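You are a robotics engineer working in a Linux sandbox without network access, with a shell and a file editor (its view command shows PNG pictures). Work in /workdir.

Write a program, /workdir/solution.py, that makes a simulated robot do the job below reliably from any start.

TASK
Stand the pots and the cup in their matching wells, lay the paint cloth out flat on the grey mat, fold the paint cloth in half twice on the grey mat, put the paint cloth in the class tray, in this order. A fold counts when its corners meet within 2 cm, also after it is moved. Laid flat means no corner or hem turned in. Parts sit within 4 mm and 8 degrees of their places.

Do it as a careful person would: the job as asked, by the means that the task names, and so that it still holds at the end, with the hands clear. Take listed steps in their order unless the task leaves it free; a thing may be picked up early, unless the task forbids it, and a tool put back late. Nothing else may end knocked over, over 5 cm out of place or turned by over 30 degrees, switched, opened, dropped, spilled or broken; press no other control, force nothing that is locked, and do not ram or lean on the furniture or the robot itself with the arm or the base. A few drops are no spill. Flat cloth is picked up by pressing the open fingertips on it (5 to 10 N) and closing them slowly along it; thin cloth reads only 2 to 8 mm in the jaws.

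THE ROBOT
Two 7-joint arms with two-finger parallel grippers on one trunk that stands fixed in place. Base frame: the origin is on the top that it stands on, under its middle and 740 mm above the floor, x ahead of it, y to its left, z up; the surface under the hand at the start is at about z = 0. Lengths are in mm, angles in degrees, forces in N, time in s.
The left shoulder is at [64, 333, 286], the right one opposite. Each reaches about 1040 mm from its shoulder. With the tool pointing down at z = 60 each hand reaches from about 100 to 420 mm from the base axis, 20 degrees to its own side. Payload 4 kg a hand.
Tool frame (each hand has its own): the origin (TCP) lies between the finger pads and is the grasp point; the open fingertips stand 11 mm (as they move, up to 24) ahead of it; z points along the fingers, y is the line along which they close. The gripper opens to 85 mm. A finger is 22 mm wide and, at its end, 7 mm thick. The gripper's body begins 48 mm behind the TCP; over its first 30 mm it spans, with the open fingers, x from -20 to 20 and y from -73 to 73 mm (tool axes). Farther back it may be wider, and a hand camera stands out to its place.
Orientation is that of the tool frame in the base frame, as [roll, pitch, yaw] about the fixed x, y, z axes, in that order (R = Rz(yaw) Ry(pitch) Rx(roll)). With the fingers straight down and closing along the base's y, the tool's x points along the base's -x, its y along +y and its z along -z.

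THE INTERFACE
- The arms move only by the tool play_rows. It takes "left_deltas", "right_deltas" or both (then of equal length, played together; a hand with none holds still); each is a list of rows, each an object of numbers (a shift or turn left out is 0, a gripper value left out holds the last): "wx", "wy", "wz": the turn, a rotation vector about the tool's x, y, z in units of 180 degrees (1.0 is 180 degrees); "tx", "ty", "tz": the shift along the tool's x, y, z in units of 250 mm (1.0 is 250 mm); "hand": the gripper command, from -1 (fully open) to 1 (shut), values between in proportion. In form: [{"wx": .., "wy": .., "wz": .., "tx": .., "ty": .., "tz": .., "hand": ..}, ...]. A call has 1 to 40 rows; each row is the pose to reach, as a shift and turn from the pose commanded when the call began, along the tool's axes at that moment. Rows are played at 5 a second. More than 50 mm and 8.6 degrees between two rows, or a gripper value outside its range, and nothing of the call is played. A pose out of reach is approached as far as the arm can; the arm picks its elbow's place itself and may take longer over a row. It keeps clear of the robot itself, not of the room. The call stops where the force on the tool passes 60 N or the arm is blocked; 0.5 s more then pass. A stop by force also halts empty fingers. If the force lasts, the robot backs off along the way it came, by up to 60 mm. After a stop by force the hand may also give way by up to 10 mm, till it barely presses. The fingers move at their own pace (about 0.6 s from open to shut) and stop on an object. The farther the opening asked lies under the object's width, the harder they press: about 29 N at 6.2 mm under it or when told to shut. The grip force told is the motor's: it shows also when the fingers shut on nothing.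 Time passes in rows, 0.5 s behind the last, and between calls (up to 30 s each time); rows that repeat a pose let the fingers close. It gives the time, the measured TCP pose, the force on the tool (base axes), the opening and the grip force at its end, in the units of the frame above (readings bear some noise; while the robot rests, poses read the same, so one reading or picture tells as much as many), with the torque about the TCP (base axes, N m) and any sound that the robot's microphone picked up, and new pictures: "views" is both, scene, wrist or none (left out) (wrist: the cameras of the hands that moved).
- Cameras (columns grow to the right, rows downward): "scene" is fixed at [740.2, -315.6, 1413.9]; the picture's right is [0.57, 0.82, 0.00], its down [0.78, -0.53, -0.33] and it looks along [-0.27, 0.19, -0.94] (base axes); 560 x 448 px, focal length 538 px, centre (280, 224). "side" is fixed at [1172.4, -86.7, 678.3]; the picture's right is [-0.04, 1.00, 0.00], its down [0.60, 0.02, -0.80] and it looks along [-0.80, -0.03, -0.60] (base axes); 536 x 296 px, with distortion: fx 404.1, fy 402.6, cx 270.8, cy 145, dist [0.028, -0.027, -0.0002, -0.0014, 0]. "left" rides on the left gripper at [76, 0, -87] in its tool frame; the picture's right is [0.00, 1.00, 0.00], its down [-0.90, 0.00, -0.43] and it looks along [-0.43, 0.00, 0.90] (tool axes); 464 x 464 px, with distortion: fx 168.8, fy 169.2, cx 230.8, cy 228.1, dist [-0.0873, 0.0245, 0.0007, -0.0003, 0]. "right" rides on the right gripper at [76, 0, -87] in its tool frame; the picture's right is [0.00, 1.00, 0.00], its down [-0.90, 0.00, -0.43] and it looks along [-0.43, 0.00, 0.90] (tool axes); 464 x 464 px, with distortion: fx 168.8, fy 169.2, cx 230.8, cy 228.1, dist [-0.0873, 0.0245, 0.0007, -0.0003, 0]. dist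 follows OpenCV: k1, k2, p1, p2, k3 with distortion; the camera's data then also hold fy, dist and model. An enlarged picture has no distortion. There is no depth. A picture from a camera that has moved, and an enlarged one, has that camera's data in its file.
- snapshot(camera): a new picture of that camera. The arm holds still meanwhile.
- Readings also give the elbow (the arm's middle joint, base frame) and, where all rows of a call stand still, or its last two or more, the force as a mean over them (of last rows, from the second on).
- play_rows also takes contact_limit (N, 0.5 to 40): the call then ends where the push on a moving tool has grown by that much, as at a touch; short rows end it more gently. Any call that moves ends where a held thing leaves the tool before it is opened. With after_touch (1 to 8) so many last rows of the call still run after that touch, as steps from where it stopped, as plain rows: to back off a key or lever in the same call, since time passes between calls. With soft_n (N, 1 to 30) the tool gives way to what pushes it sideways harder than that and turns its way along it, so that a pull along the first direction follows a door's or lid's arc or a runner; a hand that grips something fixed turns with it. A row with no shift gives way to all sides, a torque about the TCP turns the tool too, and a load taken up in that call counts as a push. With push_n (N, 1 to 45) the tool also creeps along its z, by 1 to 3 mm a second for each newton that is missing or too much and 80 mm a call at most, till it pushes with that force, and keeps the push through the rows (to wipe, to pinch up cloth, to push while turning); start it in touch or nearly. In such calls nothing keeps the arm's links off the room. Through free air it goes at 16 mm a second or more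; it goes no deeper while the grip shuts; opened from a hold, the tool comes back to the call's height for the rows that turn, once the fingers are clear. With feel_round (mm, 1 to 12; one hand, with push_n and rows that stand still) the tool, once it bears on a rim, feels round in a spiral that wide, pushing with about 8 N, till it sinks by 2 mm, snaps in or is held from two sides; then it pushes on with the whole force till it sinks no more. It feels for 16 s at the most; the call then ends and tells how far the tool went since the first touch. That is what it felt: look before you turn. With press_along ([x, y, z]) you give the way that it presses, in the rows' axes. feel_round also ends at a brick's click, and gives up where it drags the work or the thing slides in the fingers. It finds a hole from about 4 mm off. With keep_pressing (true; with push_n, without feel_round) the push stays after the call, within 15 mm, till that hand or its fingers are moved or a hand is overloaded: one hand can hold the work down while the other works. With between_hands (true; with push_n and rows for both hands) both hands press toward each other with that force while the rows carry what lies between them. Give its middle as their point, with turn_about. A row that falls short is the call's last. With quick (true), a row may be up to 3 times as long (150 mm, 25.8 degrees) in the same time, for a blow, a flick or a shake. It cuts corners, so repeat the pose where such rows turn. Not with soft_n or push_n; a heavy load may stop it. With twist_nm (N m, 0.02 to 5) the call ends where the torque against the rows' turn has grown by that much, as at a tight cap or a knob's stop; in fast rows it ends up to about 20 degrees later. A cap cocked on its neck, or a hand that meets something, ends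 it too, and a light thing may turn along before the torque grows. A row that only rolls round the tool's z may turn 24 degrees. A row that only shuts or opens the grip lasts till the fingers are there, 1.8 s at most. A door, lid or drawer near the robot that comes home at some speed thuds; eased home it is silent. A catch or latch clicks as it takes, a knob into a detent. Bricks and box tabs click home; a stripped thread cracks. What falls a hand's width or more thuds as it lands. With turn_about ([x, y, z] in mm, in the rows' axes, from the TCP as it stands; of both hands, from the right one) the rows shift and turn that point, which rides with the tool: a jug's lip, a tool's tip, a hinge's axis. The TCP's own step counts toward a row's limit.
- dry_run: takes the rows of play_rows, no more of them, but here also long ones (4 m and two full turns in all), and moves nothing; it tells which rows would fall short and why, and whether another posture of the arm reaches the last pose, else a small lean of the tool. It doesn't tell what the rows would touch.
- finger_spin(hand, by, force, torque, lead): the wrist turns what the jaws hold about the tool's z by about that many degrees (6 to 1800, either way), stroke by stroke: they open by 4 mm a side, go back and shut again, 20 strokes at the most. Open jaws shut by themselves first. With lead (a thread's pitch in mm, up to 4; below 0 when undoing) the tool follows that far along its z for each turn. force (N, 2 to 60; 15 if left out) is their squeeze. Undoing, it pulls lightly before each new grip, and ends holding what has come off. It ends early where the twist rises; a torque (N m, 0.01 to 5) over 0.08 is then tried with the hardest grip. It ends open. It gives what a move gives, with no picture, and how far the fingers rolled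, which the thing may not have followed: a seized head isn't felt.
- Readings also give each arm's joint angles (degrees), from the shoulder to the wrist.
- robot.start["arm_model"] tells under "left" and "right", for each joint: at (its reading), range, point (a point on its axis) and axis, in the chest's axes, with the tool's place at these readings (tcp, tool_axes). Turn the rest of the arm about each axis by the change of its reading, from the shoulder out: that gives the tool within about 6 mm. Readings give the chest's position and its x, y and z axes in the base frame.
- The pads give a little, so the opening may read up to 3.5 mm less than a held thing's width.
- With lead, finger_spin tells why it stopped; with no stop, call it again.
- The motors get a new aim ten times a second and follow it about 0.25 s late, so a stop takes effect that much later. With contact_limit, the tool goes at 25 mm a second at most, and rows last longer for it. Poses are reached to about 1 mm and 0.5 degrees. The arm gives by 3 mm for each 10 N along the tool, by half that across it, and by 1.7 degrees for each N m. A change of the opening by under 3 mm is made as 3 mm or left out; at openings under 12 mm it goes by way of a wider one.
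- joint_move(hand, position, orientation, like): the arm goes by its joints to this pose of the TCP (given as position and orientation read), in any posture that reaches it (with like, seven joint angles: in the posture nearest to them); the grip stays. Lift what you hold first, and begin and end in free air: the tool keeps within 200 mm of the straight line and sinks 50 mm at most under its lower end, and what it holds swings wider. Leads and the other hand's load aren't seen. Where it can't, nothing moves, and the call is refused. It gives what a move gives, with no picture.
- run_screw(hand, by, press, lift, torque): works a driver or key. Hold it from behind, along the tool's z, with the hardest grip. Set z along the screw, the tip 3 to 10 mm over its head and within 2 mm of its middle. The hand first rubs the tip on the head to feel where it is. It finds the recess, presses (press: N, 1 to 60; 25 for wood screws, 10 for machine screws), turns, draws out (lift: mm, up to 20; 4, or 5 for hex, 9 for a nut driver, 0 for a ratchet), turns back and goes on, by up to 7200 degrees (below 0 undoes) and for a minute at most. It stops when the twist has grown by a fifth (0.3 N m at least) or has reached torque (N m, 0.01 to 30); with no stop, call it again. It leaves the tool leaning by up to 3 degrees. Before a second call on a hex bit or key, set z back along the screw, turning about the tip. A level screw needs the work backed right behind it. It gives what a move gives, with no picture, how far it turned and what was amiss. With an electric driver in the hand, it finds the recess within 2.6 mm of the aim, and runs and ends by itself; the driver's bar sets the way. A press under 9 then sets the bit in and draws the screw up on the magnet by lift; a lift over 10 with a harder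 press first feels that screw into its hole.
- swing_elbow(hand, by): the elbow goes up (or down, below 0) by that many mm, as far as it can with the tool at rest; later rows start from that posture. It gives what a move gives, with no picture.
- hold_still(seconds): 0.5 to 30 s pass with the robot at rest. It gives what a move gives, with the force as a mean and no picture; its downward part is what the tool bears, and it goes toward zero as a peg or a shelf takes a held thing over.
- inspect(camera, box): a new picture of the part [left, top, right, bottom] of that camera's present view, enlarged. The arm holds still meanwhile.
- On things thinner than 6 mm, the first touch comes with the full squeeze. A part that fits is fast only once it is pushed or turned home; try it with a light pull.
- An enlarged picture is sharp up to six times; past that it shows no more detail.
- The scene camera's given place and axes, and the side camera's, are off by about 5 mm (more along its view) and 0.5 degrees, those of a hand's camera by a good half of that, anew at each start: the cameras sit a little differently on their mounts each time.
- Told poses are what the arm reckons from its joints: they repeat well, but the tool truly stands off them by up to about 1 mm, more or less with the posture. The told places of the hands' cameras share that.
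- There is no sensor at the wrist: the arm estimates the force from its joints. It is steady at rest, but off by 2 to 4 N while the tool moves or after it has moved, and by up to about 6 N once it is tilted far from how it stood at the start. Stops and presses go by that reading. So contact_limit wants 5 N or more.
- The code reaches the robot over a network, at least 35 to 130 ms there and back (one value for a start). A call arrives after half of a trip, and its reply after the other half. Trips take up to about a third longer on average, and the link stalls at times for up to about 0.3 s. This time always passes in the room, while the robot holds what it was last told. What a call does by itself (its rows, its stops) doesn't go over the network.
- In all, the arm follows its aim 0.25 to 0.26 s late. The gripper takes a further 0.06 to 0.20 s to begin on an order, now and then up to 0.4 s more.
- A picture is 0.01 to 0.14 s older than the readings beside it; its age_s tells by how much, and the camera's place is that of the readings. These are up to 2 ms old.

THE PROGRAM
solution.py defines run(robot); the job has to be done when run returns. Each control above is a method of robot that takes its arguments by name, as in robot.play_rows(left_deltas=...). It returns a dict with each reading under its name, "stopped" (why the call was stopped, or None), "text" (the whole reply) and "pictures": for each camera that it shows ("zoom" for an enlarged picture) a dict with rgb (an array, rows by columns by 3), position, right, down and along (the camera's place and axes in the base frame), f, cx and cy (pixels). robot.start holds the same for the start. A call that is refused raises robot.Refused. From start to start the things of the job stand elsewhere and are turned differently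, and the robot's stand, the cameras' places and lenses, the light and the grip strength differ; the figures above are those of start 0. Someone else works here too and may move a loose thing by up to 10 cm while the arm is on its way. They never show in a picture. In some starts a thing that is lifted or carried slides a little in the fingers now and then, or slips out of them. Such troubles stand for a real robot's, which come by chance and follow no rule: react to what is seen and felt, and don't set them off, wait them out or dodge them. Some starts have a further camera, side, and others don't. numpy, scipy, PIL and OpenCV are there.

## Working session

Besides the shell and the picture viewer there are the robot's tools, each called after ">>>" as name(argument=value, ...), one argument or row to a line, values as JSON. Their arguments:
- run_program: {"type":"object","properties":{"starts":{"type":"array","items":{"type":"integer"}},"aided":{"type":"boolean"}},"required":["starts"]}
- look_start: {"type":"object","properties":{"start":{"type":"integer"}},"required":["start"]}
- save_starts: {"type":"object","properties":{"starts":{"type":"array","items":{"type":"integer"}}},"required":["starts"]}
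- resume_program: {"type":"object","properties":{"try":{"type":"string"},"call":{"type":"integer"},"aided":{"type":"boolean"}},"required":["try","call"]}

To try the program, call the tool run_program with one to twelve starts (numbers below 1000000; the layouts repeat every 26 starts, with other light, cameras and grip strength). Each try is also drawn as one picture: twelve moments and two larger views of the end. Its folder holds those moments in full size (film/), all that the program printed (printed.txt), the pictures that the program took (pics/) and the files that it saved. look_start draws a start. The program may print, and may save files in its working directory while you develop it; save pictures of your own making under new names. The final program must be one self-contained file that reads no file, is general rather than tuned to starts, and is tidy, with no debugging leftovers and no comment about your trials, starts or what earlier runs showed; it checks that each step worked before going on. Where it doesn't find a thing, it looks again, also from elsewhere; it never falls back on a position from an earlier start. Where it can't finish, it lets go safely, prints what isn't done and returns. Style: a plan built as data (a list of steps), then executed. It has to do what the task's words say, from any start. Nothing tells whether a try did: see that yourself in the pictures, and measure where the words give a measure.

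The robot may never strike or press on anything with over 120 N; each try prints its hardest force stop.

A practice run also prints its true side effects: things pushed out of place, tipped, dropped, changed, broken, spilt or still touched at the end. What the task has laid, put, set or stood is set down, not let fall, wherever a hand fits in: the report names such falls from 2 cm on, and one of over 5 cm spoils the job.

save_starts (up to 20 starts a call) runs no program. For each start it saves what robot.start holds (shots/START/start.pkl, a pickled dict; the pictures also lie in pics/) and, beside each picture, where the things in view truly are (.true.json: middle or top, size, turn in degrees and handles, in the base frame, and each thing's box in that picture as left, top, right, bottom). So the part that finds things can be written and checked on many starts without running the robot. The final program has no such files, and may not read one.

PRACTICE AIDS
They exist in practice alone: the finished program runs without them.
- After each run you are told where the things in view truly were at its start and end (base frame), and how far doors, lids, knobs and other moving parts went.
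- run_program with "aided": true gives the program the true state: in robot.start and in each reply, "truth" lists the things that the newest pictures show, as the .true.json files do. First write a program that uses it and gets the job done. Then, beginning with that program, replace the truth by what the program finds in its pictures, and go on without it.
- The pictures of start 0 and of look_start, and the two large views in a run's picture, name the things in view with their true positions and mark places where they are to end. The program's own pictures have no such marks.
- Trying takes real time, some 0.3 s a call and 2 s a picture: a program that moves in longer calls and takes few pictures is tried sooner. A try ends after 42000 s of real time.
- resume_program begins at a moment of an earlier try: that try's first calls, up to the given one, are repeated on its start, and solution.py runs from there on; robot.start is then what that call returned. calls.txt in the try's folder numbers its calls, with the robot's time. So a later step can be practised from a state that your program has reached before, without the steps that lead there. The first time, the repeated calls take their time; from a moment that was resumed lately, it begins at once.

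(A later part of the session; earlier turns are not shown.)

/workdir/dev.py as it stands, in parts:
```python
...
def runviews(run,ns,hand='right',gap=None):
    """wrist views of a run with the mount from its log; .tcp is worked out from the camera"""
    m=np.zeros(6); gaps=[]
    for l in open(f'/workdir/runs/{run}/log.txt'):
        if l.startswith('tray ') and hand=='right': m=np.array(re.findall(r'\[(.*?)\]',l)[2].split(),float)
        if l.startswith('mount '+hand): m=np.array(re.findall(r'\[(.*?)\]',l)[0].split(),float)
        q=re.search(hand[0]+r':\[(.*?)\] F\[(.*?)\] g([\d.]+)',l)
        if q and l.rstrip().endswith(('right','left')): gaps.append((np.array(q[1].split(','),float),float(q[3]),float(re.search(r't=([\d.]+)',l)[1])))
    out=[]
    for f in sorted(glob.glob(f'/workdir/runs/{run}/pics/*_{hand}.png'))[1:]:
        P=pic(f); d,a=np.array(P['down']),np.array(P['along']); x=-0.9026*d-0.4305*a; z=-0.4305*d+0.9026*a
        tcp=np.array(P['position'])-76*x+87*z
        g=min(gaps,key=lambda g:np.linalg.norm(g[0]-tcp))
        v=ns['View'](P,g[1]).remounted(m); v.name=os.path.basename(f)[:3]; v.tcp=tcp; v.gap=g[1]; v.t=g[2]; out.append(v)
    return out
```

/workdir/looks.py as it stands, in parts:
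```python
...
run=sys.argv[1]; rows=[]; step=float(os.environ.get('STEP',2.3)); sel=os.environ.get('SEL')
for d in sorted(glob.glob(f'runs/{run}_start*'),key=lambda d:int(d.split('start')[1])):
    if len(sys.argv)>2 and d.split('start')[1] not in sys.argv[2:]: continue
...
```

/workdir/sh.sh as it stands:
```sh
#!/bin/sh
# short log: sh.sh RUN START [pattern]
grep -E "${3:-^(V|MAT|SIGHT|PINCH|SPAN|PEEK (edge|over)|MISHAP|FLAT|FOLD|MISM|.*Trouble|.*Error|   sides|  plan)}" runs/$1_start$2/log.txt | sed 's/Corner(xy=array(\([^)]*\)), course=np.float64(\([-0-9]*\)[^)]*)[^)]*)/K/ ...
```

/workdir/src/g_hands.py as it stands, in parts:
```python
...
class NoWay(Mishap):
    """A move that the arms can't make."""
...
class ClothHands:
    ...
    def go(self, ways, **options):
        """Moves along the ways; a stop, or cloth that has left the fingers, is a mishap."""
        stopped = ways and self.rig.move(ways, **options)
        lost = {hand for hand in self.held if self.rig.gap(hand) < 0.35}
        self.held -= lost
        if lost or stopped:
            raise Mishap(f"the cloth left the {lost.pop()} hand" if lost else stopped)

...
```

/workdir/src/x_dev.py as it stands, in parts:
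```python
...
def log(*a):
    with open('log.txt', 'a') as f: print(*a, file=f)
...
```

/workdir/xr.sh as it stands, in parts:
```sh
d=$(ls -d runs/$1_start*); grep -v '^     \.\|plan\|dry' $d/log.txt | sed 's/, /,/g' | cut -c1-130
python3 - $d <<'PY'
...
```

>>> run_program(
  starts=[4,6,15,16,5,8,22,1,7,14,17,20],
  aided=true,
)

```text
start 4: the program ran to its end; ended at 671 s after 264 calls; force stops 0; side effects: none; picture: runs/034_start4/film.png
truly, at the start (base frame, mm): white class paint pot middle [376.0, -131.0, 22.0], turned -82.0 degrees; yellow class paint pot middle [237.0, -220.0, 22.0], turned 125.0 degrees; red class paint pot middle [435.0, -122.0, 22.0], turned -90.0 degrees; blue class paint pot middle [293.0, -147.0, 22.0], turned 117.0 degrees; black class paint pot middle [120.0, -176.0, 22.0], turned 152.0 degrees; green rinsing cup middle [548.0, -127.0, 30.0], turned 91.0 degrees; paint cloth middle [226.0, -357.0, 24.0], its own corners [[249.0, -349.0, 1.0], [150.0, -424.0, 1.0], [295.0, -419.0, 1.0], [258.0, -212.0, 25.0]], 28% lying open; grey mat top [410.0, 170.0, 0.0], turned -90.0 degrees; class tray top [522.0, -312.0, 6.0], turned -90.0 degrees; class tray middle [495.0, -312.0, 10.0], turned -90.0 degrees
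truly, at the end (base frame, mm): white class paint pot middle [399.0, -219.0, 28.0], turned -81.0 degrees; yellow class paint pot middle [399.0, -257.0, 28.0], turned 145.0 degrees; red class paint pot middle [400.0, -295.0, 28.0], turned -61.0 degrees; blue class paint pot middle [401.0, -333.0, 28.0], turned 119.0 degrees; black class paint pot middle [402.0, -369.0, 28.0], turned 153.0 degrees; green rinsing cup middle [405.0, -411.0, 36.0], turned 92.0 degrees; paint cloth middle [348.0, 152.0, 10.0], its own corners [[357.0, -66.0, 1.0], [292.0, 318.0, 3.0], [424.0, 334.0, 1.0], [426.0, 97.0, 1.0]], 37% lying open; grey mat top [410.0, 170.0, 0.0], turned -90.0 degrees; class tray top [519.0, -316.0, 6.0], turned -89.0 degrees; teal t-shirt middle [274.0, 563.0, 31.0], its own corners (two of the hem, then the upper outer ends) [[197.0, 556.0, 1.0], [269.0, 566.0, 1.0], [325.0, 462.0, 1.0], [220.0, 638.0, 1.0]], the middle of its top edge [359.0, 539.0, 5.0], 20% lying open; folded teal t-shirt middle [531.0, 555.0, 31.0], turned -89.0 degrees; folded teal t-shirt middle [530.0, 547.0, 10.0], turned -91.0 degrees; class tray middle [492.0, -316.0, 10.0], turned -89.0 degrees
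Stopped: time. Not done: lay the cloth flat on the mat; fold the cloth once; fold the cloth a second time; put the cloth in the tray; see that the pots and the cup still stand in their wells

start 6: the program ran to its end; ended at 726 s after 308 calls; force stops 0; side effects: none; picture: runs/034_start6/film.png
truly, at the start (base frame, mm): white class paint pot middle [359.0, -126.0, 22.0], turned -14.0 degrees; yellow class paint pot middle [107.0, -9.0, 22.0], turned -56.0 degrees; red class paint pot middle [241.0, -206.0, 22.0], turned 88.0 degrees; blue class paint pot middle [247.0, -117.0, 22.0], turned 140.0 degrees; black class paint pot middle [129.0, -177.0, 22.0], turned 137.0 degrees; green rinsing cup middle [471.0, -123.0, 30.0], turned -119.0 degrees; paint cloth middle [263.0, -335.0, 21.0], its own corners [[281.0, -352.0, 5.0], [188.0, -428.0, 3.0], [345.0, -392.0, 1.0], [293.0, -184.0, 2.0]], 30% lying open; grey mat top [410.0, 170.0, 0.0], turned -90.0 degrees; class tray top [522.0, -312.0, 6.0], turned -90.0 degrees; class tray middle [495.0, -312.0, 10.0], turned -90.0 degrees
truly, at the end (base frame, mm): white class paint pot middle [406.0, -212.0, 28.0], turned -15.0 degrees; yellow class paint pot middle [406.0, -250.0, 28.0], turned 32.0 degrees; red class paint pot middle [406.0, -288.0, 28.0], turned 97.0 degrees; blue class paint pot middle [406.0, -326.0, 28.0], turned 139.0 degrees; black class paint pot middle [405.0, -363.0, 28.0], turned 136.0 degrees; green rinsing cup middle [407.0, -405.0, 36.0], turned -119.0 degrees; paint cloth middle [385.0, 148.0, 16.0], its own corners [[410.0, 108.0, 1.0], [300.0, 74.0, 1.0], [501.0, 118.0, 13.0], [444.0, 187.0, 2.0]], 25% lying open; grey mat top [410.0, 170.0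, 0.0], turned -90.0 degrees; class tray top [524.0, -312.0, 6.0], turned -90.0 degrees; teal t-shirt middle [275.0, 563.0, 31.0], its own corners (two of the hem, then the upper outer ends) [[197.0, 556.0, 1.0], [269.0, 566.0, 1.0], [325.0, 462.0, 1.0], [221.0, 638.0, 1.0]], the middle of its top edge [359.0, 539.0, 5.0], 20% lying open; folded teal t-shirt middle [531.0, 555.0, 31.0], turned -89.0 degrees; folded teal t-shirt middle [530.0, 547.0, 10.0], turned -91.0 degrees; class tray middle [497.0, -312.0, 10.0], turned -90.0 degrees
Stopped: time. Not done: lay the cloth flat on the mat; fold the cloth once; fold the cloth a second time; put the cloth in the tray; see that the pots and the cup still stand in their wells

start 15: the program ran to its end; ended at 673 s after 266 calls; force stops 0; side effects: none; picture: runs/034_start15/film.png
truly, at the start (base frame, mm): white class paint pot middle [195.0, -310.0, 22.0], turned -137.0 degrees; yellow class paint pot middle [62.0, -104.0, 22.0], turned -33.0 degrees; red class paint pot middle [135.0, -85.0, 22.0], turned 97.0 degrees; blue class paint pot middle [244.0, -156.0, 22.0], turned -112.0 degrees; black class paint pot middle [561.0, -119.0, 22.0], turned -37.0 degrees; green rinsing cup middle [378.0, -140.0, 30.0], turned -85.0 degrees; paint cloth middle [262.0, -329.0, 19.0], its own corners [[285.0, -328.0, 1.0], [197.0, -439.0, 3.0], [343.0, -396.0, 1.0], [261.0, -169.0, 1.0]], 29% lying open; grey mat top [410.0, 170.0, 0.0], turned -90.0 degrees; class tray top [522.0, -312.0, 6.0], turned -90.0 degrees; class tray middle [495.0, -312.0, 10.0], turned -90.0 degrees
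truly, at the end (base frame, mm): white class paint pot middle [403.0, -213.0, 28.0], turned -118.0 degrees; yellow class paint pot middle [403.0, -250.0, 28.0], turned -3.0 degrees; red class paint pot middle [403.0, -288.0, 28.0], turned 97.0 degrees; blue class paint pot middle [403.0, -327.0, 28.0], turned -112.0 degrees; black class paint pot middle [403.0, -365.0, 28.0], turned -37.0 degrees; green rinsing cup middle [406.0, -407.0, 36.0], turned -86.0 degrees; paint cloth middle [374.0, 106.0, 17.0], its own corners [[384.0, 201.0, 5.0], [385.0, 188.0, 4.0], [370.0, 139.0, 1.0], [353.0, 133.0, 1.0]], 19% lying open; grey mat top [410.0, 170.0, 0.0], turned -90.0 degrees; class tray top [522.0, -312.0, 6.0], turned -90.0 degrees; teal t-shirt middle [275.0, 563.0, 31.0], its own corners (two of the hem, then the upper outer ends) [[197.0, 556.0, 1.0], [269.0, 566.0, 1.0], [325.0, 462.0, 1.0], [221.0, 638.0, 1.0]], the middle of its top edge [359.0, 539.0, 5.0], 20% lying open; folded teal t-shirt middle [531.0, 555.0, 31.0], turned -89.0 degrees; folded teal t-shirt middle [530.0, 547.0, 10.0], turned -91.0 degrees; class tray middle [495.0, -312.0, 10.0], turned -90.0 degrees
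Stopped: time. Not done: lay the cloth flat on the mat; fold the cloth once; fold the cloth a second time; put the cloth in the tray; see that the pots and the cup still stand in their wells

start 16: the program ran to its end; ended at 705 s after 273 calls; force stops 0; side effects: none; picture: runs/034_start16/film.png
truly, at the start (base frame, mm): white class paint pot middle [411.0, -136.0, 22.0], turned 92.0 degrees; yellow class paint pot middle [209.0, -231.0, 22.0], turned 155.0 degrees; red class paint pot middle [81.0, -80.0, 22.0], turned 148.0 degrees; blue class paint pot middle [297.0, -132.0, 22.0], turned 32.0 degrees; black class paint pot middle [603.0, -140.0, 22.0], turned -31.0 degrees; green rinsing cup middle [528.0, -149.0, 30.0], turned -87.0 degrees; paint cloth middle [262.0, -318.0, 20.0], its own corners [[287.0, -332.0, 1.0], [188.0, -387.0, 1.0], [363.0, -381.0, 1.0], [280.0, -160.0, 1.0]], 30% lying open; grey mat top [410.0, 170.0, 0.0], turned -90.0 degrees; class tray top [522.0, -312.0, 6.0], turned -90.0 degrees; class tray middle [495.0, -312.0, 10.0], turned -90.0 degrees
truly, at the end (base frame, mm): white class paint pot middle [401.0, -213.0, 28.0], turned 91.0 degrees; yellow class paint pot middle [401.0, -250.0, 28.0], turned -155.0 degrees; red class paint pot middle [400.0, -288.0, 28.0], turned 116.0 degrees; blue class paint pot middle [401.0, -326.0, 28.0], turned 32.0 degrees; black class paint pot middle [401.0, -365.0, 28.0], turned -30.0 degrees; green rinsing cup middle [403.0, -406.0, 36.0], turned -88.0 degrees; paint cloth middle [368.0, 80.0, 18.0], its own corners [[327.0, 86.0, 5.0], [388.0, 109.0, 1.0], [303.0, 131.0, 1.0], [334.0, 117.0, 1.0]], 20% lying open; grey mat top [410.0, 170.0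, 0.0], turned -90.0 degrees; class tray top [521.0, -312.0, 6.0], turned -90.0 degrees; teal t-shirt middle [275.0, 563.0, 31.0], its own corners (two of the hem, then the upper outer ends) [[197.0, 556.0, 1.0], [269.0, 566.0, 1.0], [325.0, 462.0, 1.0], [221.0, 638.0, 1.0]], the middle of its top edge [359.0, 539.0, 5.0], 20% lying open; folded teal t-shirt middle [531.0, 555.0, 31.0], turned -89.0 degrees; folded teal t-shirt middle [530.0, 547.0, 10.0], turned -91.0 degrees; class tray middle [494.0, -312.0, 10.0], turned -90.0 degrees
Stopped: time. Not done: lay the cloth flat on the mat; fold the cloth once; fold the cloth a second time; put the cloth in the tray; see that the pots and the cup still stand in their wells

start 5: the program ran to its end; ended at 695 s after 325 calls; force stops 0; side effects: none; picture: runs/034_start5/film.png
truly, at the start (base frame, mm): white class paint pot middle [204.0, -192.0, 22.0], turned 88.0 degrees; yellow class paint pot middle [373.0, -123.0, 22.0], turned 57.0 degrees; red class paint pot middle [487.0, -133.0, 22.0], turned -114.0 degrees; blue class paint pot middle [69.0, -111.0, 22.0], turned 149.0 degrees; black class paint pot middle [287.0, -138.0, 22.0], turned -106.0 degrees; green rinsing cup middle [651.0, -127.0, 30.0], turned -101.0 degrees; paint cloth middle [243.0, -375.0, 22.0], its own corners [[257.0, -385.0, 1.0], [166.0, -437.0, 1.0], [328.0, -409.0, 1.0], [273.0, -213.0, 2.0]], 29% lying open; grey mat top [410.0, 170.0, 0.0], turned -90.0 degrees; class tray top [522.0, -312.0, 6.0], turned -90.0 degrees; class tray middle [495.0, -312.0, 10.0], turned -90.0 degrees
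truly, at the end (base frame, mm): white class paint pot middle [402.0, -212.0, 28.0], turned 107.0 degrees; yellow class paint pot middle [402.0, -249.0, 28.0], turned 58.0 degrees; red class paint pot middle [402.0, -287.0, 28.0], turned -115.0 degrees; blue class paint pot middle [402.0, -325.0, 28.0], turned 180.0 degrees; black class paint pot middle [401.0, -364.0, 28.0], turned -105.0 degrees; green rinsing cup middle [404.0, -407.0, 36.0], turned -101.0 degrees; paint cloth middle [327.0, 186.0, 8.0], its own corners [[258.0, -24.0, 1.0], [387.0, 231.0, 3.0], [316.0, 392.0, 1.0], [411.0, 105.0, 6.0]], 41% lying open; grey mat top [410.0, 170.0, 0.0], turned -90.0 degrees; class tray top [521.0, -312.0, 6.0], turned -90.0 degrees; teal t-shirt middle [275.0, 563.0, 31.0], its own corners (two of the hem, then the upper outer ends) [[197.0, 556.0, 1.0], [269.0, 566.0, 1.0], [325.0, 462.0, 1.0], [221.0, 638.0, 1.0]], the middle of its top edge [359.0, 539.0, 5.0], 20% lying open; folded teal t-shirt middle [531.0, 555.0, 31.0], turned -89.0 degrees; folded teal t-shirt middle [530.0, 547.0, 10.0], turned -91.0 degrees; class tray middle [494.0, -312.0, 10.0], turned -90.0 degrees
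Stopped: time. Not done: lay the cloth flat on the mat; fold the cloth once; fold the cloth a second time; put the cloth in the tray; see that the pots and the cup still stand in their wells

start 8: the program ran to its end; ended at 698 s after 253 calls; force stops 0; side effects: none; picture: runs/034_start8/film.png
truly, at the start (base frame, mm): white class paint pot middle [358.0, -126.0, 22.0], turned -65.0 degrees; yellow class paint pot middle [181.0, -221.0, 22.0], turned -147.0 degrees; red class paint pot middle [432.0, -144.0, 22.0], turned -127.0 degrees; blue class paint pot middle [281.0, -115.0, 22.0], turned 45.0 degrees; black class paint pot middle [583.0, -137.0, 22.0], turned 12.0 degrees; green rinsing cup middle [520.0, -132.0, 30.0], turned -80.0 degrees; paint cloth middle [249.0, -365.0, 23.0], its own corners [[258.0, -368.0, 1.0], [164.0, -434.0, 4.0], [336.0, -397.0, 1.0], [287.0, -205.0, 1.0]], 27% lying open; grey mat top [410.0, 170.0, 0.0], turned -90.0 degrees; class tray top [522.0, -312.0, 6.0], turned -90.0 degrees; class tray middle [495.0, -312.0, 10.0], turned -90.0 degrees
truly, at the end (base frame, mm): white class paint pot middle [402.0, -213.0, 28.0], turned -65.0 degrees; yellow class paint pot middle [402.0, -250.0, 28.0], turned -128.0 degrees; red class paint pot middle [402.0, -288.0, 28.0], turned -127.0 degrees; blue class paint pot middle [402.0, -326.0, 28.0], turned 45.0 degrees; black class paint pot middle [403.0, -365.0, 28.0], turned 10.0 degrees; green rinsing cup middle [405.0, -407.0, 36.0], turned -110.0 degrees; paint cloth middle [389.0, 143.0, 21.0], its own corners [[384.0, 66.0, 1.0], [308.0, 143.0, 1.0], [323.0, 143.0, 1.0], [441.0, 197.0, 1.0]], 22% lying open; grey mat top [410.0,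 170.0, 0.0], turned -90.0 degrees; class tray top [522.0, -312.0, 6.0], turned -90.0 degrees; teal t-shirt middle [275.0, 563.0, 31.0], its own corners (two of the hem, then the upper outer ends) [[197.0, 556.0, 1.0], [269.0, 566.0, 1.0], [325.0, 462.0, 1.0], [221.0, 638.0, 1.0]], the middle of its top edge [359.0, 539.0, 5.0], 20% lying open; folded teal t-shirt middle [531.0, 555.0, 31.0], turned -89.0 degrees; folded teal t-shirt middle [530.0, 547.0, 10.0], turned -91.0 degrees; class tray middle [495.0, -312.0, 10.0], turned -90.0 degrees
Stopped: time. Not done: lay the cloth flat on the mat; fold the cloth once; fold the cloth a second time; put the cloth in the tray; see that the pots and the cup still stand in their wells

start 22: the program ran to its end; ended at 680 s after 261 calls; force stops 0; side effects: none; picture: runs/034_start22/film.png
truly, at the start (base frame, mm): white class paint pot middle [277.0, -277.0, 22.0], turned -157.0 degrees; yellow class paint pot middle [139.0, -286.0, 22.0], turned 29.0 degrees; red class paint pot middle [361.0, -266.0, 22.0], turned -36.0 degrees; blue class paint pot middle [-9.0, -161.0, 22.0], turned -63.0 degrees; black class paint pot middle [589.0, -275.0, 22.0], turned -3.0 degrees; green rinsing cup middle [479.0, -290.0, 30.0], turned -130.0 degrees; paint cloth middle [208.0, -515.0, 21.0], its own corners [[230.0, -519.0, 1.0], [141.0, -590.0, 1.0], [275.0, -579.0, 1.0], [237.0, -365.0, 1.0]], 28% lying open; grey mat top [360.0, 20.0, 0.0], turned -90.0 degrees; class tray top [472.0, -462.0, 6.0], turned -90.0 degrees; class tray middle [445.0, -462.0, 10.0], turned -90.0 degrees
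truly, at the end (base frame, mm): white class paint pot middle [355.0, -362.0, 28.0], turned -127.0 degrees; yellow class paint pot middle [354.0, -400.0, 28.0], turned 89.0 degrees; red class paint pot middle [355.0, -438.0, 28.0], turned -37.0 degrees; blue class paint pot middle [354.0, -475.0, 28.0], turned -24.0 degrees; black class paint pot middle [355.0, -514.0, 28.0], turned -4.0 degrees; green rinsing cup middle [357.0, -556.0, 36.0], turned -130.0 degrees; paint cloth middle [299.0, 14.0, 18.0], its own corners [[290.0, 116.0, 1.0], [333.0, 24.0, 2.0], [363.0, -3.0, 1.0], [365.0, -28.0, 2.0]], 21% lying open; grey mat top [360.0, 20.0, 0.0], turned -90.0 degrees; class tray top [473.0, -462.0, 6.0], turned -90.0 degrees; class tray middle [446.0, -462.0, 10.0], turned -90.0 degrees; folded teal t-shirt middle [481.0, 405.0, 31.0], turned -89.0 degrees; folded teal t-shirt middle [480.0, 397.0, 10.0], turned -91.0 degrees; teal t-shirt middle [224.0, 413.0, 31.0], its own corners (two of the hem, then the upper outer ends) [[147.0, 406.0, 1.0], [219.0, 416.0, 1.0], [275.0, 312.0, 1.0], [170.0, 488.0, 1.0]], the middle of its top edge [309.0, 389.0, 5.0], 20% lying open
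Stopped: time. Not done: lay the cloth flat on the mat; fold the cloth once; fold the cloth a second time; put the cloth in the tray; see that the pots and the cup still stand in their wells

start 1: the program ran to its end; ended at 688 s after 257 calls; force stops 0; side effects: none; picture: runs/034_start1/film.png
truly, at the start (base frame, mm): white class paint pot middle [107.0, -225.0, 22.0], turned -111.0 degrees; yellow class paint pot middle [238.0, -199.0, 22.0], turned -129.0 degrees; red class paint pot middle [68.0, -90.0, 22.0], turned 123.0 degrees; blue class paint pot middle [411.0, -154.0, 22.0], turned -61.0 degrees; black class paint pot middle [322.0, -134.0, 22.0], turned -113.0 degrees; green rinsing cup middle [565.0, -134.0, 30.0], turned -89.0 degrees; paint cloth middle [245.0, -337.0, 22.0], its own corners [[265.0, -333.0, 1.0], [189.0, -408.0, 1.0], [326.0, -391.0, 1.0], [267.0, -185.0, 5.0]], 27% lying open; grey mat top [410.0, 170.0, 0.0], turned -90.0 degrees; class tray top [522.0, -312.0, 6.0], turned -90.0 degrees; class tray middle [495.0, -312.0, 10.0], turned -90.0 degrees
truly, at the end (base frame, mm): white class paint pot middle [403.0, -212.0, 28.0], turned -96.0 degrees; yellow class paint pot middle [402.0, -249.0, 28.0], turned -118.0 degrees; red class paint pot middle [402.0, -288.0, 28.0], turned 102.0 degrees; blue class paint pot middle [402.0, -325.0, 28.0], turned -62.0 degrees; black class paint pot middle [402.0, -363.0, 28.0], turned -112.0 degrees; green rinsing cup middle [405.0, -405.0, 36.0], turned -90.0 degrees; paint cloth middle [336.0, 133.0, 16.0], its own corners [[368.0, 119.0, 1.0], [387.0, 133.0, 3.0], [380.0, 157.0, 3.0], [424.0, 149.0, 11.0]], 23% lying open; grey mat top [410.0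, 170.0, 0.0], turned -90.0 degrees; class tray top [521.0, -312.0, 6.0], turned -90.0 degrees; teal t-shirt middle [275.0, 563.0, 31.0], its own corners (two of the hem, then the upper outer ends) [[197.0, 556.0, 1.0], [269.0, 566.0, 1.0], [325.0, 462.0, 1.0], [221.0, 638.0, 1.0]], the middle of its top edge [359.0, 539.0, 5.0], 20% lying open; folded teal t-shirt middle [531.0, 555.0, 31.0], turned -89.0 degrees; folded teal t-shirt middle [530.0, 547.0, 10.0], turned -91.0 degrees; class tray middle [494.0, -312.0, 10.0], turned -90.0 degrees
Stopped: time. Not done: lay the cloth flat on the mat; fold the cloth once; fold the cloth a second time; put the cloth in the tray; see that the pots and the cup still stand in their wells

start 7: the program ran to its end; ended at 724 s after 288 calls; force stops 0; side effects: none; picture: runs/034_start7/film.png
truly, at the start (base frame, mm): white class paint pot middle [185.0, -190.0, 22.0], turned -121.0 degrees; yellow class paint pot middle [117.0, -45.0, 22.0], turned -12.0 degrees; red class paint pot middle [605.0, -163.0, 22.0], turned -13.0 degrees; blue class paint pot middle [-2.0, -114.0, 22.0], turned 59.0 degrees; black class paint pot middle [246.0, -204.0, 22.0], turned -113.0 degrees; green rinsing cup middle [500.0, -189.0, 30.0], turned -98.0 degrees; paint cloth middle [263.0, -396.0, 22.0], its own corners [[289.0, -406.0, 1.0], [178.0, -483.0, 3.0], [347.0, -448.0, 1.0], [275.0, -240.0, 1.0]], 30% lying open; grey mat top [410.0, 120.0, 0.0], turned -90.0 degrees; class tray top [522.0, -362.0, 6.0], turned -90.0 degrees; class tray middle [495.0, -362.0, 10.0], turned -90.0 degrees
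truly, at the end (base frame, mm): white class paint pot middle [403.0, -262.0, 28.0], turned -101.0 degrees; yellow class paint pot middle [404.0, -301.0, 28.0], turned 59.0 degrees; red class paint pot middle [403.0, -339.0, 28.0], turned -13.0 degrees; blue class paint pot middle [404.0, -376.0, 28.0], turned 109.0 degrees; black class paint pot middle [404.0, -415.0, 28.0], turned -73.0 degrees; green rinsing cup middle [405.0, -457.0, 36.0], turned -98.0 degrees; paint cloth middle [367.0, 103.0, 19.0], its own corners [[347.0, 50.0, 1.0], [340.0, 72.0, 4.0], [379.0, 4.0, 1.0], [379.0, 10.0, 1.0]], 17% lying open; grey mat top [410.0, 120.0, 0.0], turned -90.0 degrees; class tray top [522.0, -362.0, 6.0], turned -90.0 degrees; teal t-shirt middle [274.0, 513.0, 31.0], its own corners (two of the hem, then the upper outer ends) [[197.0, 506.0, 1.0], [269.0, 516.0, 1.0], [325.0, 412.0, 1.0], [220.0, 588.0, 1.0]], the middle of its top edge [359.0, 489.0, 5.0], 20% lying open; folded teal t-shirt middle [531.0, 505.0, 31.0], turned -89.0 degrees; class tray middle [495.0, -362.0, 10.0], turned -90.0 degrees; folded teal t-shirt middle [530.0, 497.0, 10.0], turned -91.0 degrees
Stopped: time. Not done: lay the cloth flat on the mat; fold the cloth once; fold the cloth a second time; put the cloth in the tray; see that the pots and the cup still stand in their wells

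start 14: the program ran to its end; ended at 647 s after 256 calls; force stops 0; side effects: none; picture: runs/034_start14/film.png
truly, at the start (base frame, mm): white class paint pot middle [248.0, -104.0, 22.0], turned -104.0 degrees; yellow class paint pot middle [99.0, 8.0, 22.0], turned 123.0 degrees; red class paint pot middle [583.0, -64.0, 22.0], turned 140.0 degrees; blue class paint pot middle [56.0, -115.0, 22.0], turned 112.0 degrees; black class paint pot middle [377.0, -100.0, 22.0], turned 39.0 degrees; green rinsing cup middle [450.0, -64.0, 30.0], turned -70.0 degrees; paint cloth middle [210.0, -329.0, 24.0], its own corners [[220.0, -322.0, 1.0], [125.0, -390.0, 4.0], [284.0, -358.0, 1.0], [265.0, -178.0, 1.0]], 28% lying open; grey mat top [360.0, 220.0, 0.0], turned -90.0 degrees; class tray top [472.0, -262.0, 6.0], turned -90.0 degrees; class tray middle [445.0, -262.0, 10.0], turned -90.0 degrees
truly, at the end (base frame, mm): white class paint pot middle [353.0, -162.0, 28.0], turned -104.0 degrees; yellow class paint pot middle [353.0, -199.0, 28.0], turned -157.0 degrees; red class paint pot middle [353.0, -238.0, 28.0], turned 140.0 degrees; blue class paint pot middle [352.0, -277.0, 28.0], turned 142.0 degrees; black class paint pot middle [353.0, -314.0, 28.0], turned 38.0 degrees; green rinsing cup middle [355.0, -356.0, 36.0], turned -68.0 degrees; paint cloth middle [340.0, 198.0, 20.0], its own corners [[426.0, 258.0, 1.0], [421.0, 207.0, 25.0], [259.0, 159.0, 10.0], [416.0, 141.0, 5.0]], 19% lying open; grey mat top [360.0, 220.0, 0.0], turned -90.0 degrees; class tray top [472.0, -262.0, 6.0], turned -90.0 degrees; folded teal t-shirt middle [481.0, 605.0, 31.0], turned -89.0 degrees; folded teal t-shirt middle [480.0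, 597.0, 10.0], turned -91.0 degrees; teal t-shirt middle [225.0, 613.0, 31.0], its own corners (two of the hem, then the upper outer ends) [[147.0, 606.0, 1.0], [219.0, 616.0, 1.0], [275.0, 512.0, 1.0], [171.0, 688.0, 1.0]], the middle of its top edge [309.0, 589.0, 5.0], 20% lying open; class tray middle [445.0, -262.0, 10.0], turned -90.0 degrees
Stopped: the cloth wouldn't lie flat. Not done: lay the cloth flat on the mat; fold the cloth once; fold the cloth a second time; put the cloth in the tray; see that the pots and the cup still stand in their wells

start 17: the program ran to its end; ended at 701 s after 306 calls; force stops 0; side effects: none; picture: runs/034_start17/film.png
truly, at the start (base frame, mm): white class paint pot middle [257.0, 75.0, 22.0], turned -154.0 degrees; yellow class paint pot middle [232.0, -147.0, 22.0], turned 147.0 degrees; red class paint pot middle [448.0, -111.0, 22.0], turned -85.0 degrees; blue class paint pot middle [364.0, -141.0, 22.0], turned 141.0 degrees; black class paint pot middle [136.0, -195.0, 22.0], turned 6.0 degrees; green rinsing cup middle [534.0, -134.0, 30.0], turned -123.0 degrees; paint cloth middle [274.0, -324.0, 20.0], its own corners [[289.0, -325.0, 1.0], [191.0, -411.0, 3.0], [359.0, -381.0, 1.0], [281.0, -161.0, 1.0]], 31% lying open; grey mat top [410.0, 170.0, 0.0], turned -90.0 degrees; class tray top [522.0, -312.0, 6.0], turned -90.0 degrees; class tray middle [495.0, -312.0, 10.0], turned -90.0 degrees
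truly, at the end (base frame, mm): white class paint pot middle [404.0, -212.0, 28.0], turned -154.0 degrees; yellow class paint pot middle [404.0, -250.0, 28.0], turned 148.0 degrees; red class paint pot middle [404.0, -288.0, 28.0], turned -85.0 degrees; blue class paint pot middle [403.0, -326.0, 28.0], turned 141.0 degrees; black class paint pot middle [403.0, -364.0, 28.0], turned 7.0 degrees; green rinsing cup middle [406.0, -405.0, 36.0], turned -123.0 degrees; paint cloth middle [406.0, 82.0, 19.0], its own corners [[397.0, 129.0, 1.0], [334.0, 112.0, 12.0], [377.0, 157.0, 9.0], [536.0, 63.0, 1.0]], 25% lying open; grey mat top [410.0, 170.0, 0.0], turned -90.0 degrees; class tray top [522.0, -312.0, 6.0], turned -90.0 degrees; teal t-shirt middle [275.0, 563.0, 31.0], its own corners (two of the hem, then the upper outer ends) [[197.0, 556.0, 1.0], [269.0, 566.0, 1.0], [325.0, 462.0, 1.0], [221.0, 638.0, 1.0]], the middle of its top edge [359.0, 539.0, 5.0], 20% lying open; folded teal t-shirt middle [531.0, 555.0, 31.0], turned -89.0 degrees; folded teal t-shirt middle [530.0, 547.0, 10.0], turned -91.0 degrees; class tray middle [495.0, -312.0, 10.0], turned -90.0 degrees
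Stopped: time. Not done: lay the cloth flat on the mat; fold the cloth once; fold the cloth a second time; put the cloth in the tray; see that the pots and the cup still stand in their wells

start 20: the program ran to its end; ended at 710 s after 258 calls; force stops 0; side effects: none; picture: runs/034_start20/film.png
truly, at the start (base frame, mm): white class paint pot middle [226.0, -123.0, 22.0], turned 115.0 degrees; yellow class paint pot middle [110.0, -214.0, 22.0], turned -74.0 degrees; red class paint pot middle [536.0, -145.0, 22.0], turned 14.0 degrees; blue class paint pot middle [106.0, -146.0, 22.0], turned -71.0 degrees; black class paint pot middle [310.0, -153.0, 22.0], turned 64.0 degrees; green rinsing cup middle [433.0, -111.0, 30.0], turned -119.0 degrees; paint cloth middle [273.0, -333.0, 22.0], its own corners [[284.0, -325.0, 1.0], [182.0, -408.0, 3.0], [357.0, -364.0, 1.0], [315.0, -174.0, 1.0]], 30% lying open; grey mat top [410.0, 170.0, 0.0], turned -90.0 degrees; class tray top [522.0, -312.0, 6.0], turned -90.0 degrees; class tray middle [495.0, -312.0, 10.0], turned -90.0 degrees
truly, at the end (base frame, mm): white class paint pot middle [401.0, -213.0, 28.0], turned 117.0 degrees; yellow class paint pot middle [401.0, -251.0, 28.0], turned -75.0 degrees; red class paint pot middle [401.0, -288.0, 28.0], turned 14.0 degrees; blue class paint pot middle [401.0, -327.0, 28.0], turned -71.0 degrees; black class paint pot middle [402.0, -365.0, 28.0], turned 65.0 degrees; green rinsing cup middle [404.0, -407.0, 36.0], turned -116.0 degrees; paint cloth middle [310.0, 128.0, 9.0], its own corners [[339.0, -62.0, 1.0], [341.0, 243.0, 12.0], [364.0, 302.0, 1.0], [338.0, -54.0, 15.0]], 29% lying open; grey mat top [410.0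, 170.0, 0.0], turned -90.0 degrees; class tray top [521.0, -312.0, 6.0], turned -90.0 degrees; teal t-shirt middle [274.0, 563.0, 31.0], its own corners (two of the hem, then the upper outer ends) [[197.0, 556.0, 1.0], [269.0, 566.0, 1.0], [325.0, 462.0, 1.0], [220.0, 638.0, 1.0]], the middle of its top edge [359.0, 539.0, 5.0], 20% lying open; folded teal t-shirt middle [531.0, 555.0, 31.0], turned -89.0 degrees; folded teal t-shirt middle [530.0, 547.0, 10.0], turned -91.0 degrees; class tray middle [494.0, -312.0, 10.0], turned -90.0 degrees
Stopped: time. Not done: lay the cloth flat on the mat; fold the cloth once; fold the cloth a second time; put the cloth in the tray; see that the pots and the cup still stand in their wells
```

```bash
cd /workdir; for s in 8 20; do echo == $s; W=130 ./sh.sh 034 $s '^(SIGHT|PINCH|SPAN|MISHAP|FLAT|FOLD|MISM|DONE f|.*Error)' | head -36; done
```

```text
== 8
DONE find the tray and its wells 21.0
DONE find the grey mat 137.1
SIGHT 1 right 142.4 ('[[258,-368,1],[164,-434,4],[336,-397,1],[287,-205,1]]',0.27) [(1,14,-1,0.73,1.0),(3,7,-1,0.7,1.0)]
PINCH 50.0 {'left': (5.1,7)}
SIGHT 2 right 179.8 ('[[318,53,1],[651,150,6],[606,140,1],[280,181,131]]',0.37) [(2,69,-1,0.97,0.9),(1,6,1,0.91,1.0),(0,1,1,0.69,1
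PINCH 50.0 {'right': (6.7,7)}
SPAN long or diagonal 430 {'left': 0.25,'right': 0.67}
SIGHT 3 left 222.8 ('[[456,203,1],[629,-89,13],[587,-37,1],[618,306,1]]',0.48) [(0,3,1,0.98,1.0),(3,34,-1,0.95,1.0)]
PINCH 50.0 {'left': (4.5,6)}
SPAN long or diagonal 369 {'left': 0.68,'right': 0.52}
SIGHT 4 right 259.2 ('[[685,324,20],[758,300,-312],[731,226,-376],[754,273,-103]]',0.08) []
MISHAP the hands found no way to take the cloth
SIGHT 5 right 283.3 ('[[272,175,126],[574,224,1],[630,-13,7],[405,179,1]]',0.44) [(1,2,1,0.99,1.0),(2,13,-1,0.6,1.0)]
PINCH 50.0 {'right': (5.1,6)}
SPAN long or diagonal 436 {'left': 0.53,'right': 0.3}
SIGHT 6 right 318.7 ('[[606,356,1],[460,24,1],[576,-72,3],[519,221,1]]',0.49) [(1,3,-1,1.0,1.0),(2,6,-1,0.59,1.0)]
PINCH 50.0 {'right': (6.1,8)}
SPAN long or diagonal 376 {'left': 0.38,'right': 0.7}
SIGHT 7 left 351.9 ('[[706,326,4],[701,-68,1],[497,-61,1],[527,335,1]]',0.78) [(2,3,-1,1.0,1.0),(3,4,1,0.99,1.0),(0,5,-1,0.92,0.8)
SIGHT 8 right 371.1 ('[[632,338,1],[636,-56,1],[360,-63,1],[356,332,1]]',1.0) [(0,3,-1,1.0,1.0),(3,4,1,1.0,1.0),(1,1,1,1.0,1.0),(2
FLAT 371.1 1.0
PINCH 50.0 {'right': (3.5,7),'left': (3.5,7)}
SIGHT 9 right 409.1 ('[[636,272,1],[639,269,2],[638,-7,3],[637,-4,1]]',0.5) [(2,0,-1,1.0,1.0),(0,3,1,1.0,1.0)]
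FOLDED excess [8.2 2.3 8.5 4.2] 0.524 1.0 TRUE (4,3,279)
DONE fold the cloth once 409.1
PINCH 82.0 {'right': (3.5,10)}
PINCH 82.0 {'left': (6.7,11)}
SIGHT 10 right 451.7 ('[[669,205,1],[640,216,1],[652,225,6],[650,225,1]]',0.27) [(1,127,1,1.0,1.0),(2,12,-1,0.92,0.0)]
FOLDED excess [-0.6 -2.9 15.8 20. ] 0.27 0.98 TRUE (31,2,31)
SIGHT 11 right 454.0 ('[[669,205,1],[640,216,1],[652,225,6],[650,225,1]]',0.27) [(1,129,1,0.99,1.0),(2,17,-1,0.92,0.0)]
FOLDED excess [-75.5 -63.1 -57.8 -35.9] 0.274 0.977 TRUE (31,2,31)
SIGHT 12 right 456.4 ('[[669,205,1],[640,216,1],[652,225,6],[650,225,1]]',0.27) [(1,129,1,0.99,1.0),(2,17,-1,0.92,0.0)]
PINCH 50.0 {'left': (7.7,9)}
SIGHT 13 right 491.1 ('[[250,181,53],[266,163,3],[275,189,88],[270,178,85]]',0.12) []
MISHAP the hands found no way to take the cloth
SIGHT 14 right 512.8 ('[[251,192,51],[282,181,1],[276,195,86],[272,185,81]]',0.12) []
== 20
DONE find the tray and its wells 20.9
DONE find the grey mat 145.6
SIGHT 1 right 150.8 ('[[284,-325,1],[182,-408,3],[357,-364,1],[315,-174,1]]',0.3) [(3,6,-1,0.87,1.0)]
PINCH 50.0 {'left': (4.4,9)}
SIGHT 2 right 187.3 ('[[403,145,1],[649,47,1],[589,81,1],[278,189,143]]',0.42) [(2,126,1,1.0,1.0),(1,2,-1,0.99,1.0)]
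PINCH 50.0 {'right': (2.9,8)}
SPAN long or diagonal 437 {'left': 0.42,'right': 0.99}
SIGHT 3 left 228.5 ('[[471,227,1],[609,-100,1],[522,0,4],[671,283,1]]',0.52) [(0,6,1,0.99,1.0)]
PINCH 50.0 {'left': (4.8,9)}
SPAN long or diagonal 388 {'left': 0.69,'right': 0.84}
SIGHT 4 left 262.1 ('[[610,335,2],[591,-56,8],[424,-74,3],[404,320,11]]',0.81) [(2,5,-1,0.99,1.0),(3,7,1,0.99,1.0),(0,21,-1,0.83,1
SIGHT 5 right 269.4 ('[[609,335,2],[596,-60,3],[424,-74,3],[404,320,11]]',0.83) [(3,4,1,1.0,1.0),(2,2,-1,0.99,1.0),(0,29,-1,0.88,1
PINCH 50.0 {'left': (5.1,10),'right': (3.6,7)}
SPAN long 383 {'left': 0.7,'right': 0.69}
SIGHT 6 right 303.0 ('[[489,323,1],[507,-71,1],[748,-50,-61],[693,325,2]]',0.84) [(1,3,-1,1.0,1.0),(0,3,1,0.98,1.0),(2,44,1,0.73,1
SIGHT 7 right 323.3 ('[[364,325,1],[361,-69,1],[636,-72,1],[643,321,1]]',1.0) [(0,2,1,1.0,1.0),(1,3,-1,1.0,1.0),(3,5,-1,1.0,1.0),(
FLAT 323.3 1.0
PINCH 50.0 {'right': (2.5,6),'left': (4.4,8)}
SIGHT 8 right 360.6 ('[[637,-15,1],[638,-9,4],[640,264,3],[641,263,1]]',0.51) [(0,3,-1,1.0,1.0),(2,5,1,1.0,1.0)]
FOLDED excess [11.   5.8  6.7  1.2] 0.524 0.997 TRUE (6,1,279)
DONE fold the cloth once 360.6
PINCH 82.0 {'right': (6.1,8)}
PINCH 82.0 {'left': (8.0,12)}
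SIGHT 9 right 408.1 ('[[658,221,1],[639,228,7],[624,229,1],[642,226,1]]',0.27) [(2,122,1,1.0,1.0),(3,13,-1,0.92,0.0)]
FOLDED excess [-0.8  2.7  8.1 18.6] 0.273 0.996 TRUE (20,18,35)
SIGHT 10 right 410.3 ('[[658,221,1],[639,228,7],[624,229,1],[642,226,1]]',0.27) [(2,123,1,1.0,1.0),(3,14,-1,0.91,0.0)]
FOLDED excess [-76.2 -56.1 -68.1 -39.6] 0.275 0.994 TRUE (20,18,35)
SIGHT 11 right 412.6 ('[[658,221,1],[639,228,7],[624,229,1],[642,226,1]]',0.27) [(2,122,1,1.0,1.0),(0,14,-1,0.87,0.1)]
PINCH 50.0 {'left': (5.5,11)}
SIGHT 12 right 448.9 ('[[258,212,81],[306,207,91],[296,178,1],[300,185,1]]',0.14) []
MISHAP the hands found no way to take the cloth
SIGHT 13 right 470.3 ('[[263,212,74],[310,207,88],[304,185,1],[308,194,1]]',0.15) []
MISHAP the hands found no way to take the cloth
SIGHT 14 right 491.6 ('[[267,210,70],[312,209,88],[306,183,1],[310,188,1]]',0.15) []
MISHAP the hands found no way to take the cloth
SIGHT 15 right 510.9 ('[[346,171,17],[390,163,19],[338,147,1],[346,156,1]]',0.22) []
```

```bash
cd /workdir; cat > st.py <<'E'
"""one-line-per-event summary: st.py RUN [starts]"""
import sys,re,glob
run=sys.argv[1]
for d in sorted(glob.glob(f'runs/{run}_start*'),key=lambda d:int(d.split('start')[1])):
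    s=d.split('start')[1]
    if sys.argv[2:] and s not in sys.argv[2:]: continue
    out=[]
    for l in open(d+'/log.txt'):
        l=l.strip().replace('np.float64','')
        if l.startswith('DONE find the grey'): out.append('pots@%d'%float(l.split()[-1]))
        elif l.startswith('SIGHT'): out.append('#'+l.split()[1]) if '-n' in sys.argv[0] else None; k=l.split()[1]
        elif l.startswith('PINCH'): out.append('p'+'/'.join(h[0].upper()+g for h,g in re.findall(r"'(\w+)': \(([\d.]+)",l)))
        elif l.startswith('SPAN'): out.append('S'+re.search(r' (\d+) ',l)[1])
        elif l.startswith('MISHAP'): out.append('!'+('noway' if 'no way' in l else 'lost' if 'left the' in l else l[7:27]))
        elif l.startswith('FLAT'): out.append(f'\n   FLAT#{k}@%d'%float(l.split()[1]))
        elif l.startswith('FOLDED'):
            e=[round(float(x)) for x in re.search(r'\[(.*?)\]',l)[1].split()]
            if min(e)>-40: out.append(f'F#{k}{e}'.replace(' ','')+(l.split('TRUE')[1].replace(' ','') if 'TRUE' in l else ''))
        elif l.startswith('SETBACK'): out.append('SETBACK\n  ')
        elif l.startswith('DONE put'): out.append('TRAY-OK')
        elif l.startswith(('TROUBLE','END')) or 'Error' in l: out.append(l[:60])
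    print(s+':',' '.join(out))
E
python3 st.py 034
```

```text
1: pots@150 pL3.9 pR3.1 S439 pL2.9 S371 pL4.7/R3.1 S378 
   FLAT#7@329 pR3.1/L3.1 F#8[10,5,9,2](5,2,278) pR3.9 pL3.9 F#9[1,4,7,16](15,21,28) SETBACK
   pL12.0 !noway !noway !noway pL9.1 !noway !noway !noway pL7.3 !noway TROUBLE time END 688.1 6321
4: pots@146 pL4.0 pR7.6 !lost pR2.9 S309 pL3.2 S377 
   FLAT#6@309 pR3.6/L2.9 F#7[8,2,5,4](2,2,276) pR7.2 pL4.7 F#8[-2,-5,8,5](19,5,24) pL8.6/R7.6 F#9[14,28,4,28](6,6,14) SETBACK
   F#10[33,-21,10,39](6,6,14) pR5.0 pL2.5 S233 pR2.9 S311 pL2.9 S385 !noway pR2.9 S438 pL3.6 S376 TROUBLE time END 671.2 6202
5: pots@138 pL4.0 pR2.4 S439 pL4.4 pR3.6 S439 pL3.6/R3.2 S373 
   FLAT#9@360 pR2.4/L2.4 F#10[7,2,7,5](5,3,279) pR7.6 pL5.6 F#11[6,37,32,101](165,130,165) SETBACK
   pL3.6 pR4.0 S376 !noway !noway !noway pL4.8 pR2.8 S388 pL2.4 S331 pL2.4 S221 pR2.4 S422 TROUBLE time END 694.6 6147
6: pots@142 pL2.7 pR2.4 S425 pL2.7/R2.4 S376 
   FLAT#6@279 pR2.4/L2.4 F#7[6,1,9,6](7,1,277) pR8.4 pL4.5 F#8[-1,-8,11,30](45,1,45) SETBACK
   pL3.6 pR3.3 S425 pL2.7 S370 
   FLAT#14@483 pR3.9/L2.4 F#15[7,-12,16,-4](11,9,285) SETBACK
   pL2.7 !noway !noway !noway pL4.8 pR4.5 S333 TROUBLE time END 726.4 6249
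7: pots@148 pL2.7 pR3.9 S415 pL3.3/R3.6 S374 
   FLAT#6@291 pR2.4/L2.4 F#7[8,2,5,3](1,5,278) pL3.6 pR6.0 F#8[3,5,3,4](4,11,13) pL12.0/R10.8 F#9[11,57,7,77](187,201,206) SETBACK
   F#10[20,7,4,65](187,201,206) pR2.4 pL3.6 S415 pL9.6/R3.9 S376 
   FLAT#17@533 pR3.6/L2.7 F#18[8,4,11,1](5,5,280) pL5.1 pR4.5 F#19[1,4,16,-3](17,3,44) pL9.6/R4.5 F#20[21,59,3,50](21,2,32) SETBACK
   F#21[27,55,7,57](21,2,32) pR6.0 !noway TROUBLE time END 724.3 6228
8: pots@137 pL5.1 pR6.7 S430 pL4.5 S369 !noway pR5.1 S436 pR6.1 S376 
   FLAT#8@371 pR3.5/L3.5 F#9[8,2,8,4](4,3,279) pR3.5 pL6.7 F#10[-1,-3,16,20](31,2,31) SETBACK
   pL7.7 !noway !noway !noway pL12.0 !noway !noway !noway pL13.6 TROUBLE time END 697.7 6334
14: pots@134 pL3.1 pR5.2 S437 pL6.6 pR4.5 S438 pL4.5 S377 !noway pR3.8 S437 pL2.4 S439 pR3.5 S380 pL3.1/R3.5 S372 !noway pR2.8 !lost pR4.5 S416 pR4.9 S373 !noway TROUBLE the cloth wouldn't lie flat END 647.3 5847
15: pots@136 pL4.4 pR6.8 S422 pR2.4 S216 pL3.2 !lost pL4.0 S397 pL4.4 S322 pR4.4 S312 pR6.4 S251 pR6.8 S439 pL4.8 S378 
   FLAT#12@532 pR4.0/L3.6 F#13[8,4,5,1](3,3,277) pR8.4 pL6.0 F#14[-1,-4,9,12](4,27,32) SETBACK
   pL8.8 TROUBLE time END 673.0 6294
16: pots@152 pL2.9 pR4.0 S440 pL4.7 pR3.2 S439 pL2.9 S372 !noway pR5.0 S378 pR2.9 S438 pL2.9 S374 
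   FLAT#12@485 pR2.9/L3.2 F#13[9,3,4,2](1,1,275) pR7.2 pL7.9 F#14[0,-13,13,33](54,1,54) SETBACK
   pL8.6 !noway !noway !noway pL10.8 TROUBLE time END 704.9 6306
17: pots@137 pL2.8 pR2.8 S439 pL4.0/R2.4 S222 pL2.4 S427 pR3.6 S374 
   FLAT#8@359 pR3.6/L2.4 F#9[3,3,9,1](5,4,278) pR6.4 pL6.0 F#10[-5,-2,8,9](2,23,23) pL3.6/R12.8 F#12[-12,10,52,130](134,119,134) SETBACK
   F#13[-6,14,55,134](134,119,134) pR11.2 pL4.0 S377 pR20.0 !lost !noway !noway pL5.2 pR12.0 S333 pL7.2 S402 TROUBLE time END 701.1 6188
20: pots@145 pL4.4 pR2.9 S437 pL4.8 S388 pL5.1/R3.6 S383 
   FLAT#7@323 pR2.5/L4.4 F#8[11,6,7,1](6,1,279) pR6.1 pL8.0 F#9[-1,3,8,19](20,18,35) SETBACK
   pL5.5 !noway !noway !noway pL5.5 !noway !noway !noway pL4.0 pR6.1 S359 pL5.1 S328 TROUBLE time END 709.5 6340
22: pots@153 pR2.0 pL2.3 S403 pL5.5/R4.9 S382 pL2.0 S251 pL2.3 S438 pR4.3 S381 
   FLAT#9@407 pL2.3/R3.2 F#10[11,2,5,4](3,2,276) pR4.9 pL7.2 F#11[-1,-5,10,36](52,3,52) SETBACK
   pL12.8 !noway !noway !noway pR8.7 !noway !noway TROUBLE time END 680.4 6212
```

```bash
cd /workdir
cat sights.py | head -20; SZ=170 MAX=16 COLS=8 python3 sights.py 034 1:9 4:8 5:11 6:8 7:8 8:10 15:14 16:14 17:10 20:9 22:11 7:19 4:9 7:9 7:20 17:12
```

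```text
import sys,glob,os,cv2,numpy as np,dev
run=sys.argv[1]; rows=[]; sz=int(os.environ.get('SZ',150)); mx=int(os.environ.get('MAX',10))
for s in sys.argv[2:]:
    s,_,sel=s.partition(':'); fs=sorted(glob.glob(f'runs/{run}_start{s}/sight*.png')); ims=[]
    for f in fs:
        k=int(f[-6:-4])
        if sel and str(k) not in sel.split(','): continue
        im=cv2.imread(f)[...,::-1]; m=int(os.environ.get('CROP',30)); im=im[m:-m,m:-m]
        im=cv2.resize(im,(sz,sz),interpolation=cv2.INTER_AREA if sz<im.shape[0] else cv2.INTER_CUBIC); cv2.putText(im,f'{s}:{k}',(2,11),0,0.4,(255,255,0),1); ims.append(im)
    rows.append(ims[:mx])
n=max(map(len,rows)); z=np.zeros((sz,sz,3),np.uint8)
dev.save('a.png',dev.tiles([i for r in rows for i in r],int(os.environ['COLS'])) if os.environ.get('COLS') else dev.tiles([i for r in rows for i in r+[z]*(n-len(r))],n))
```

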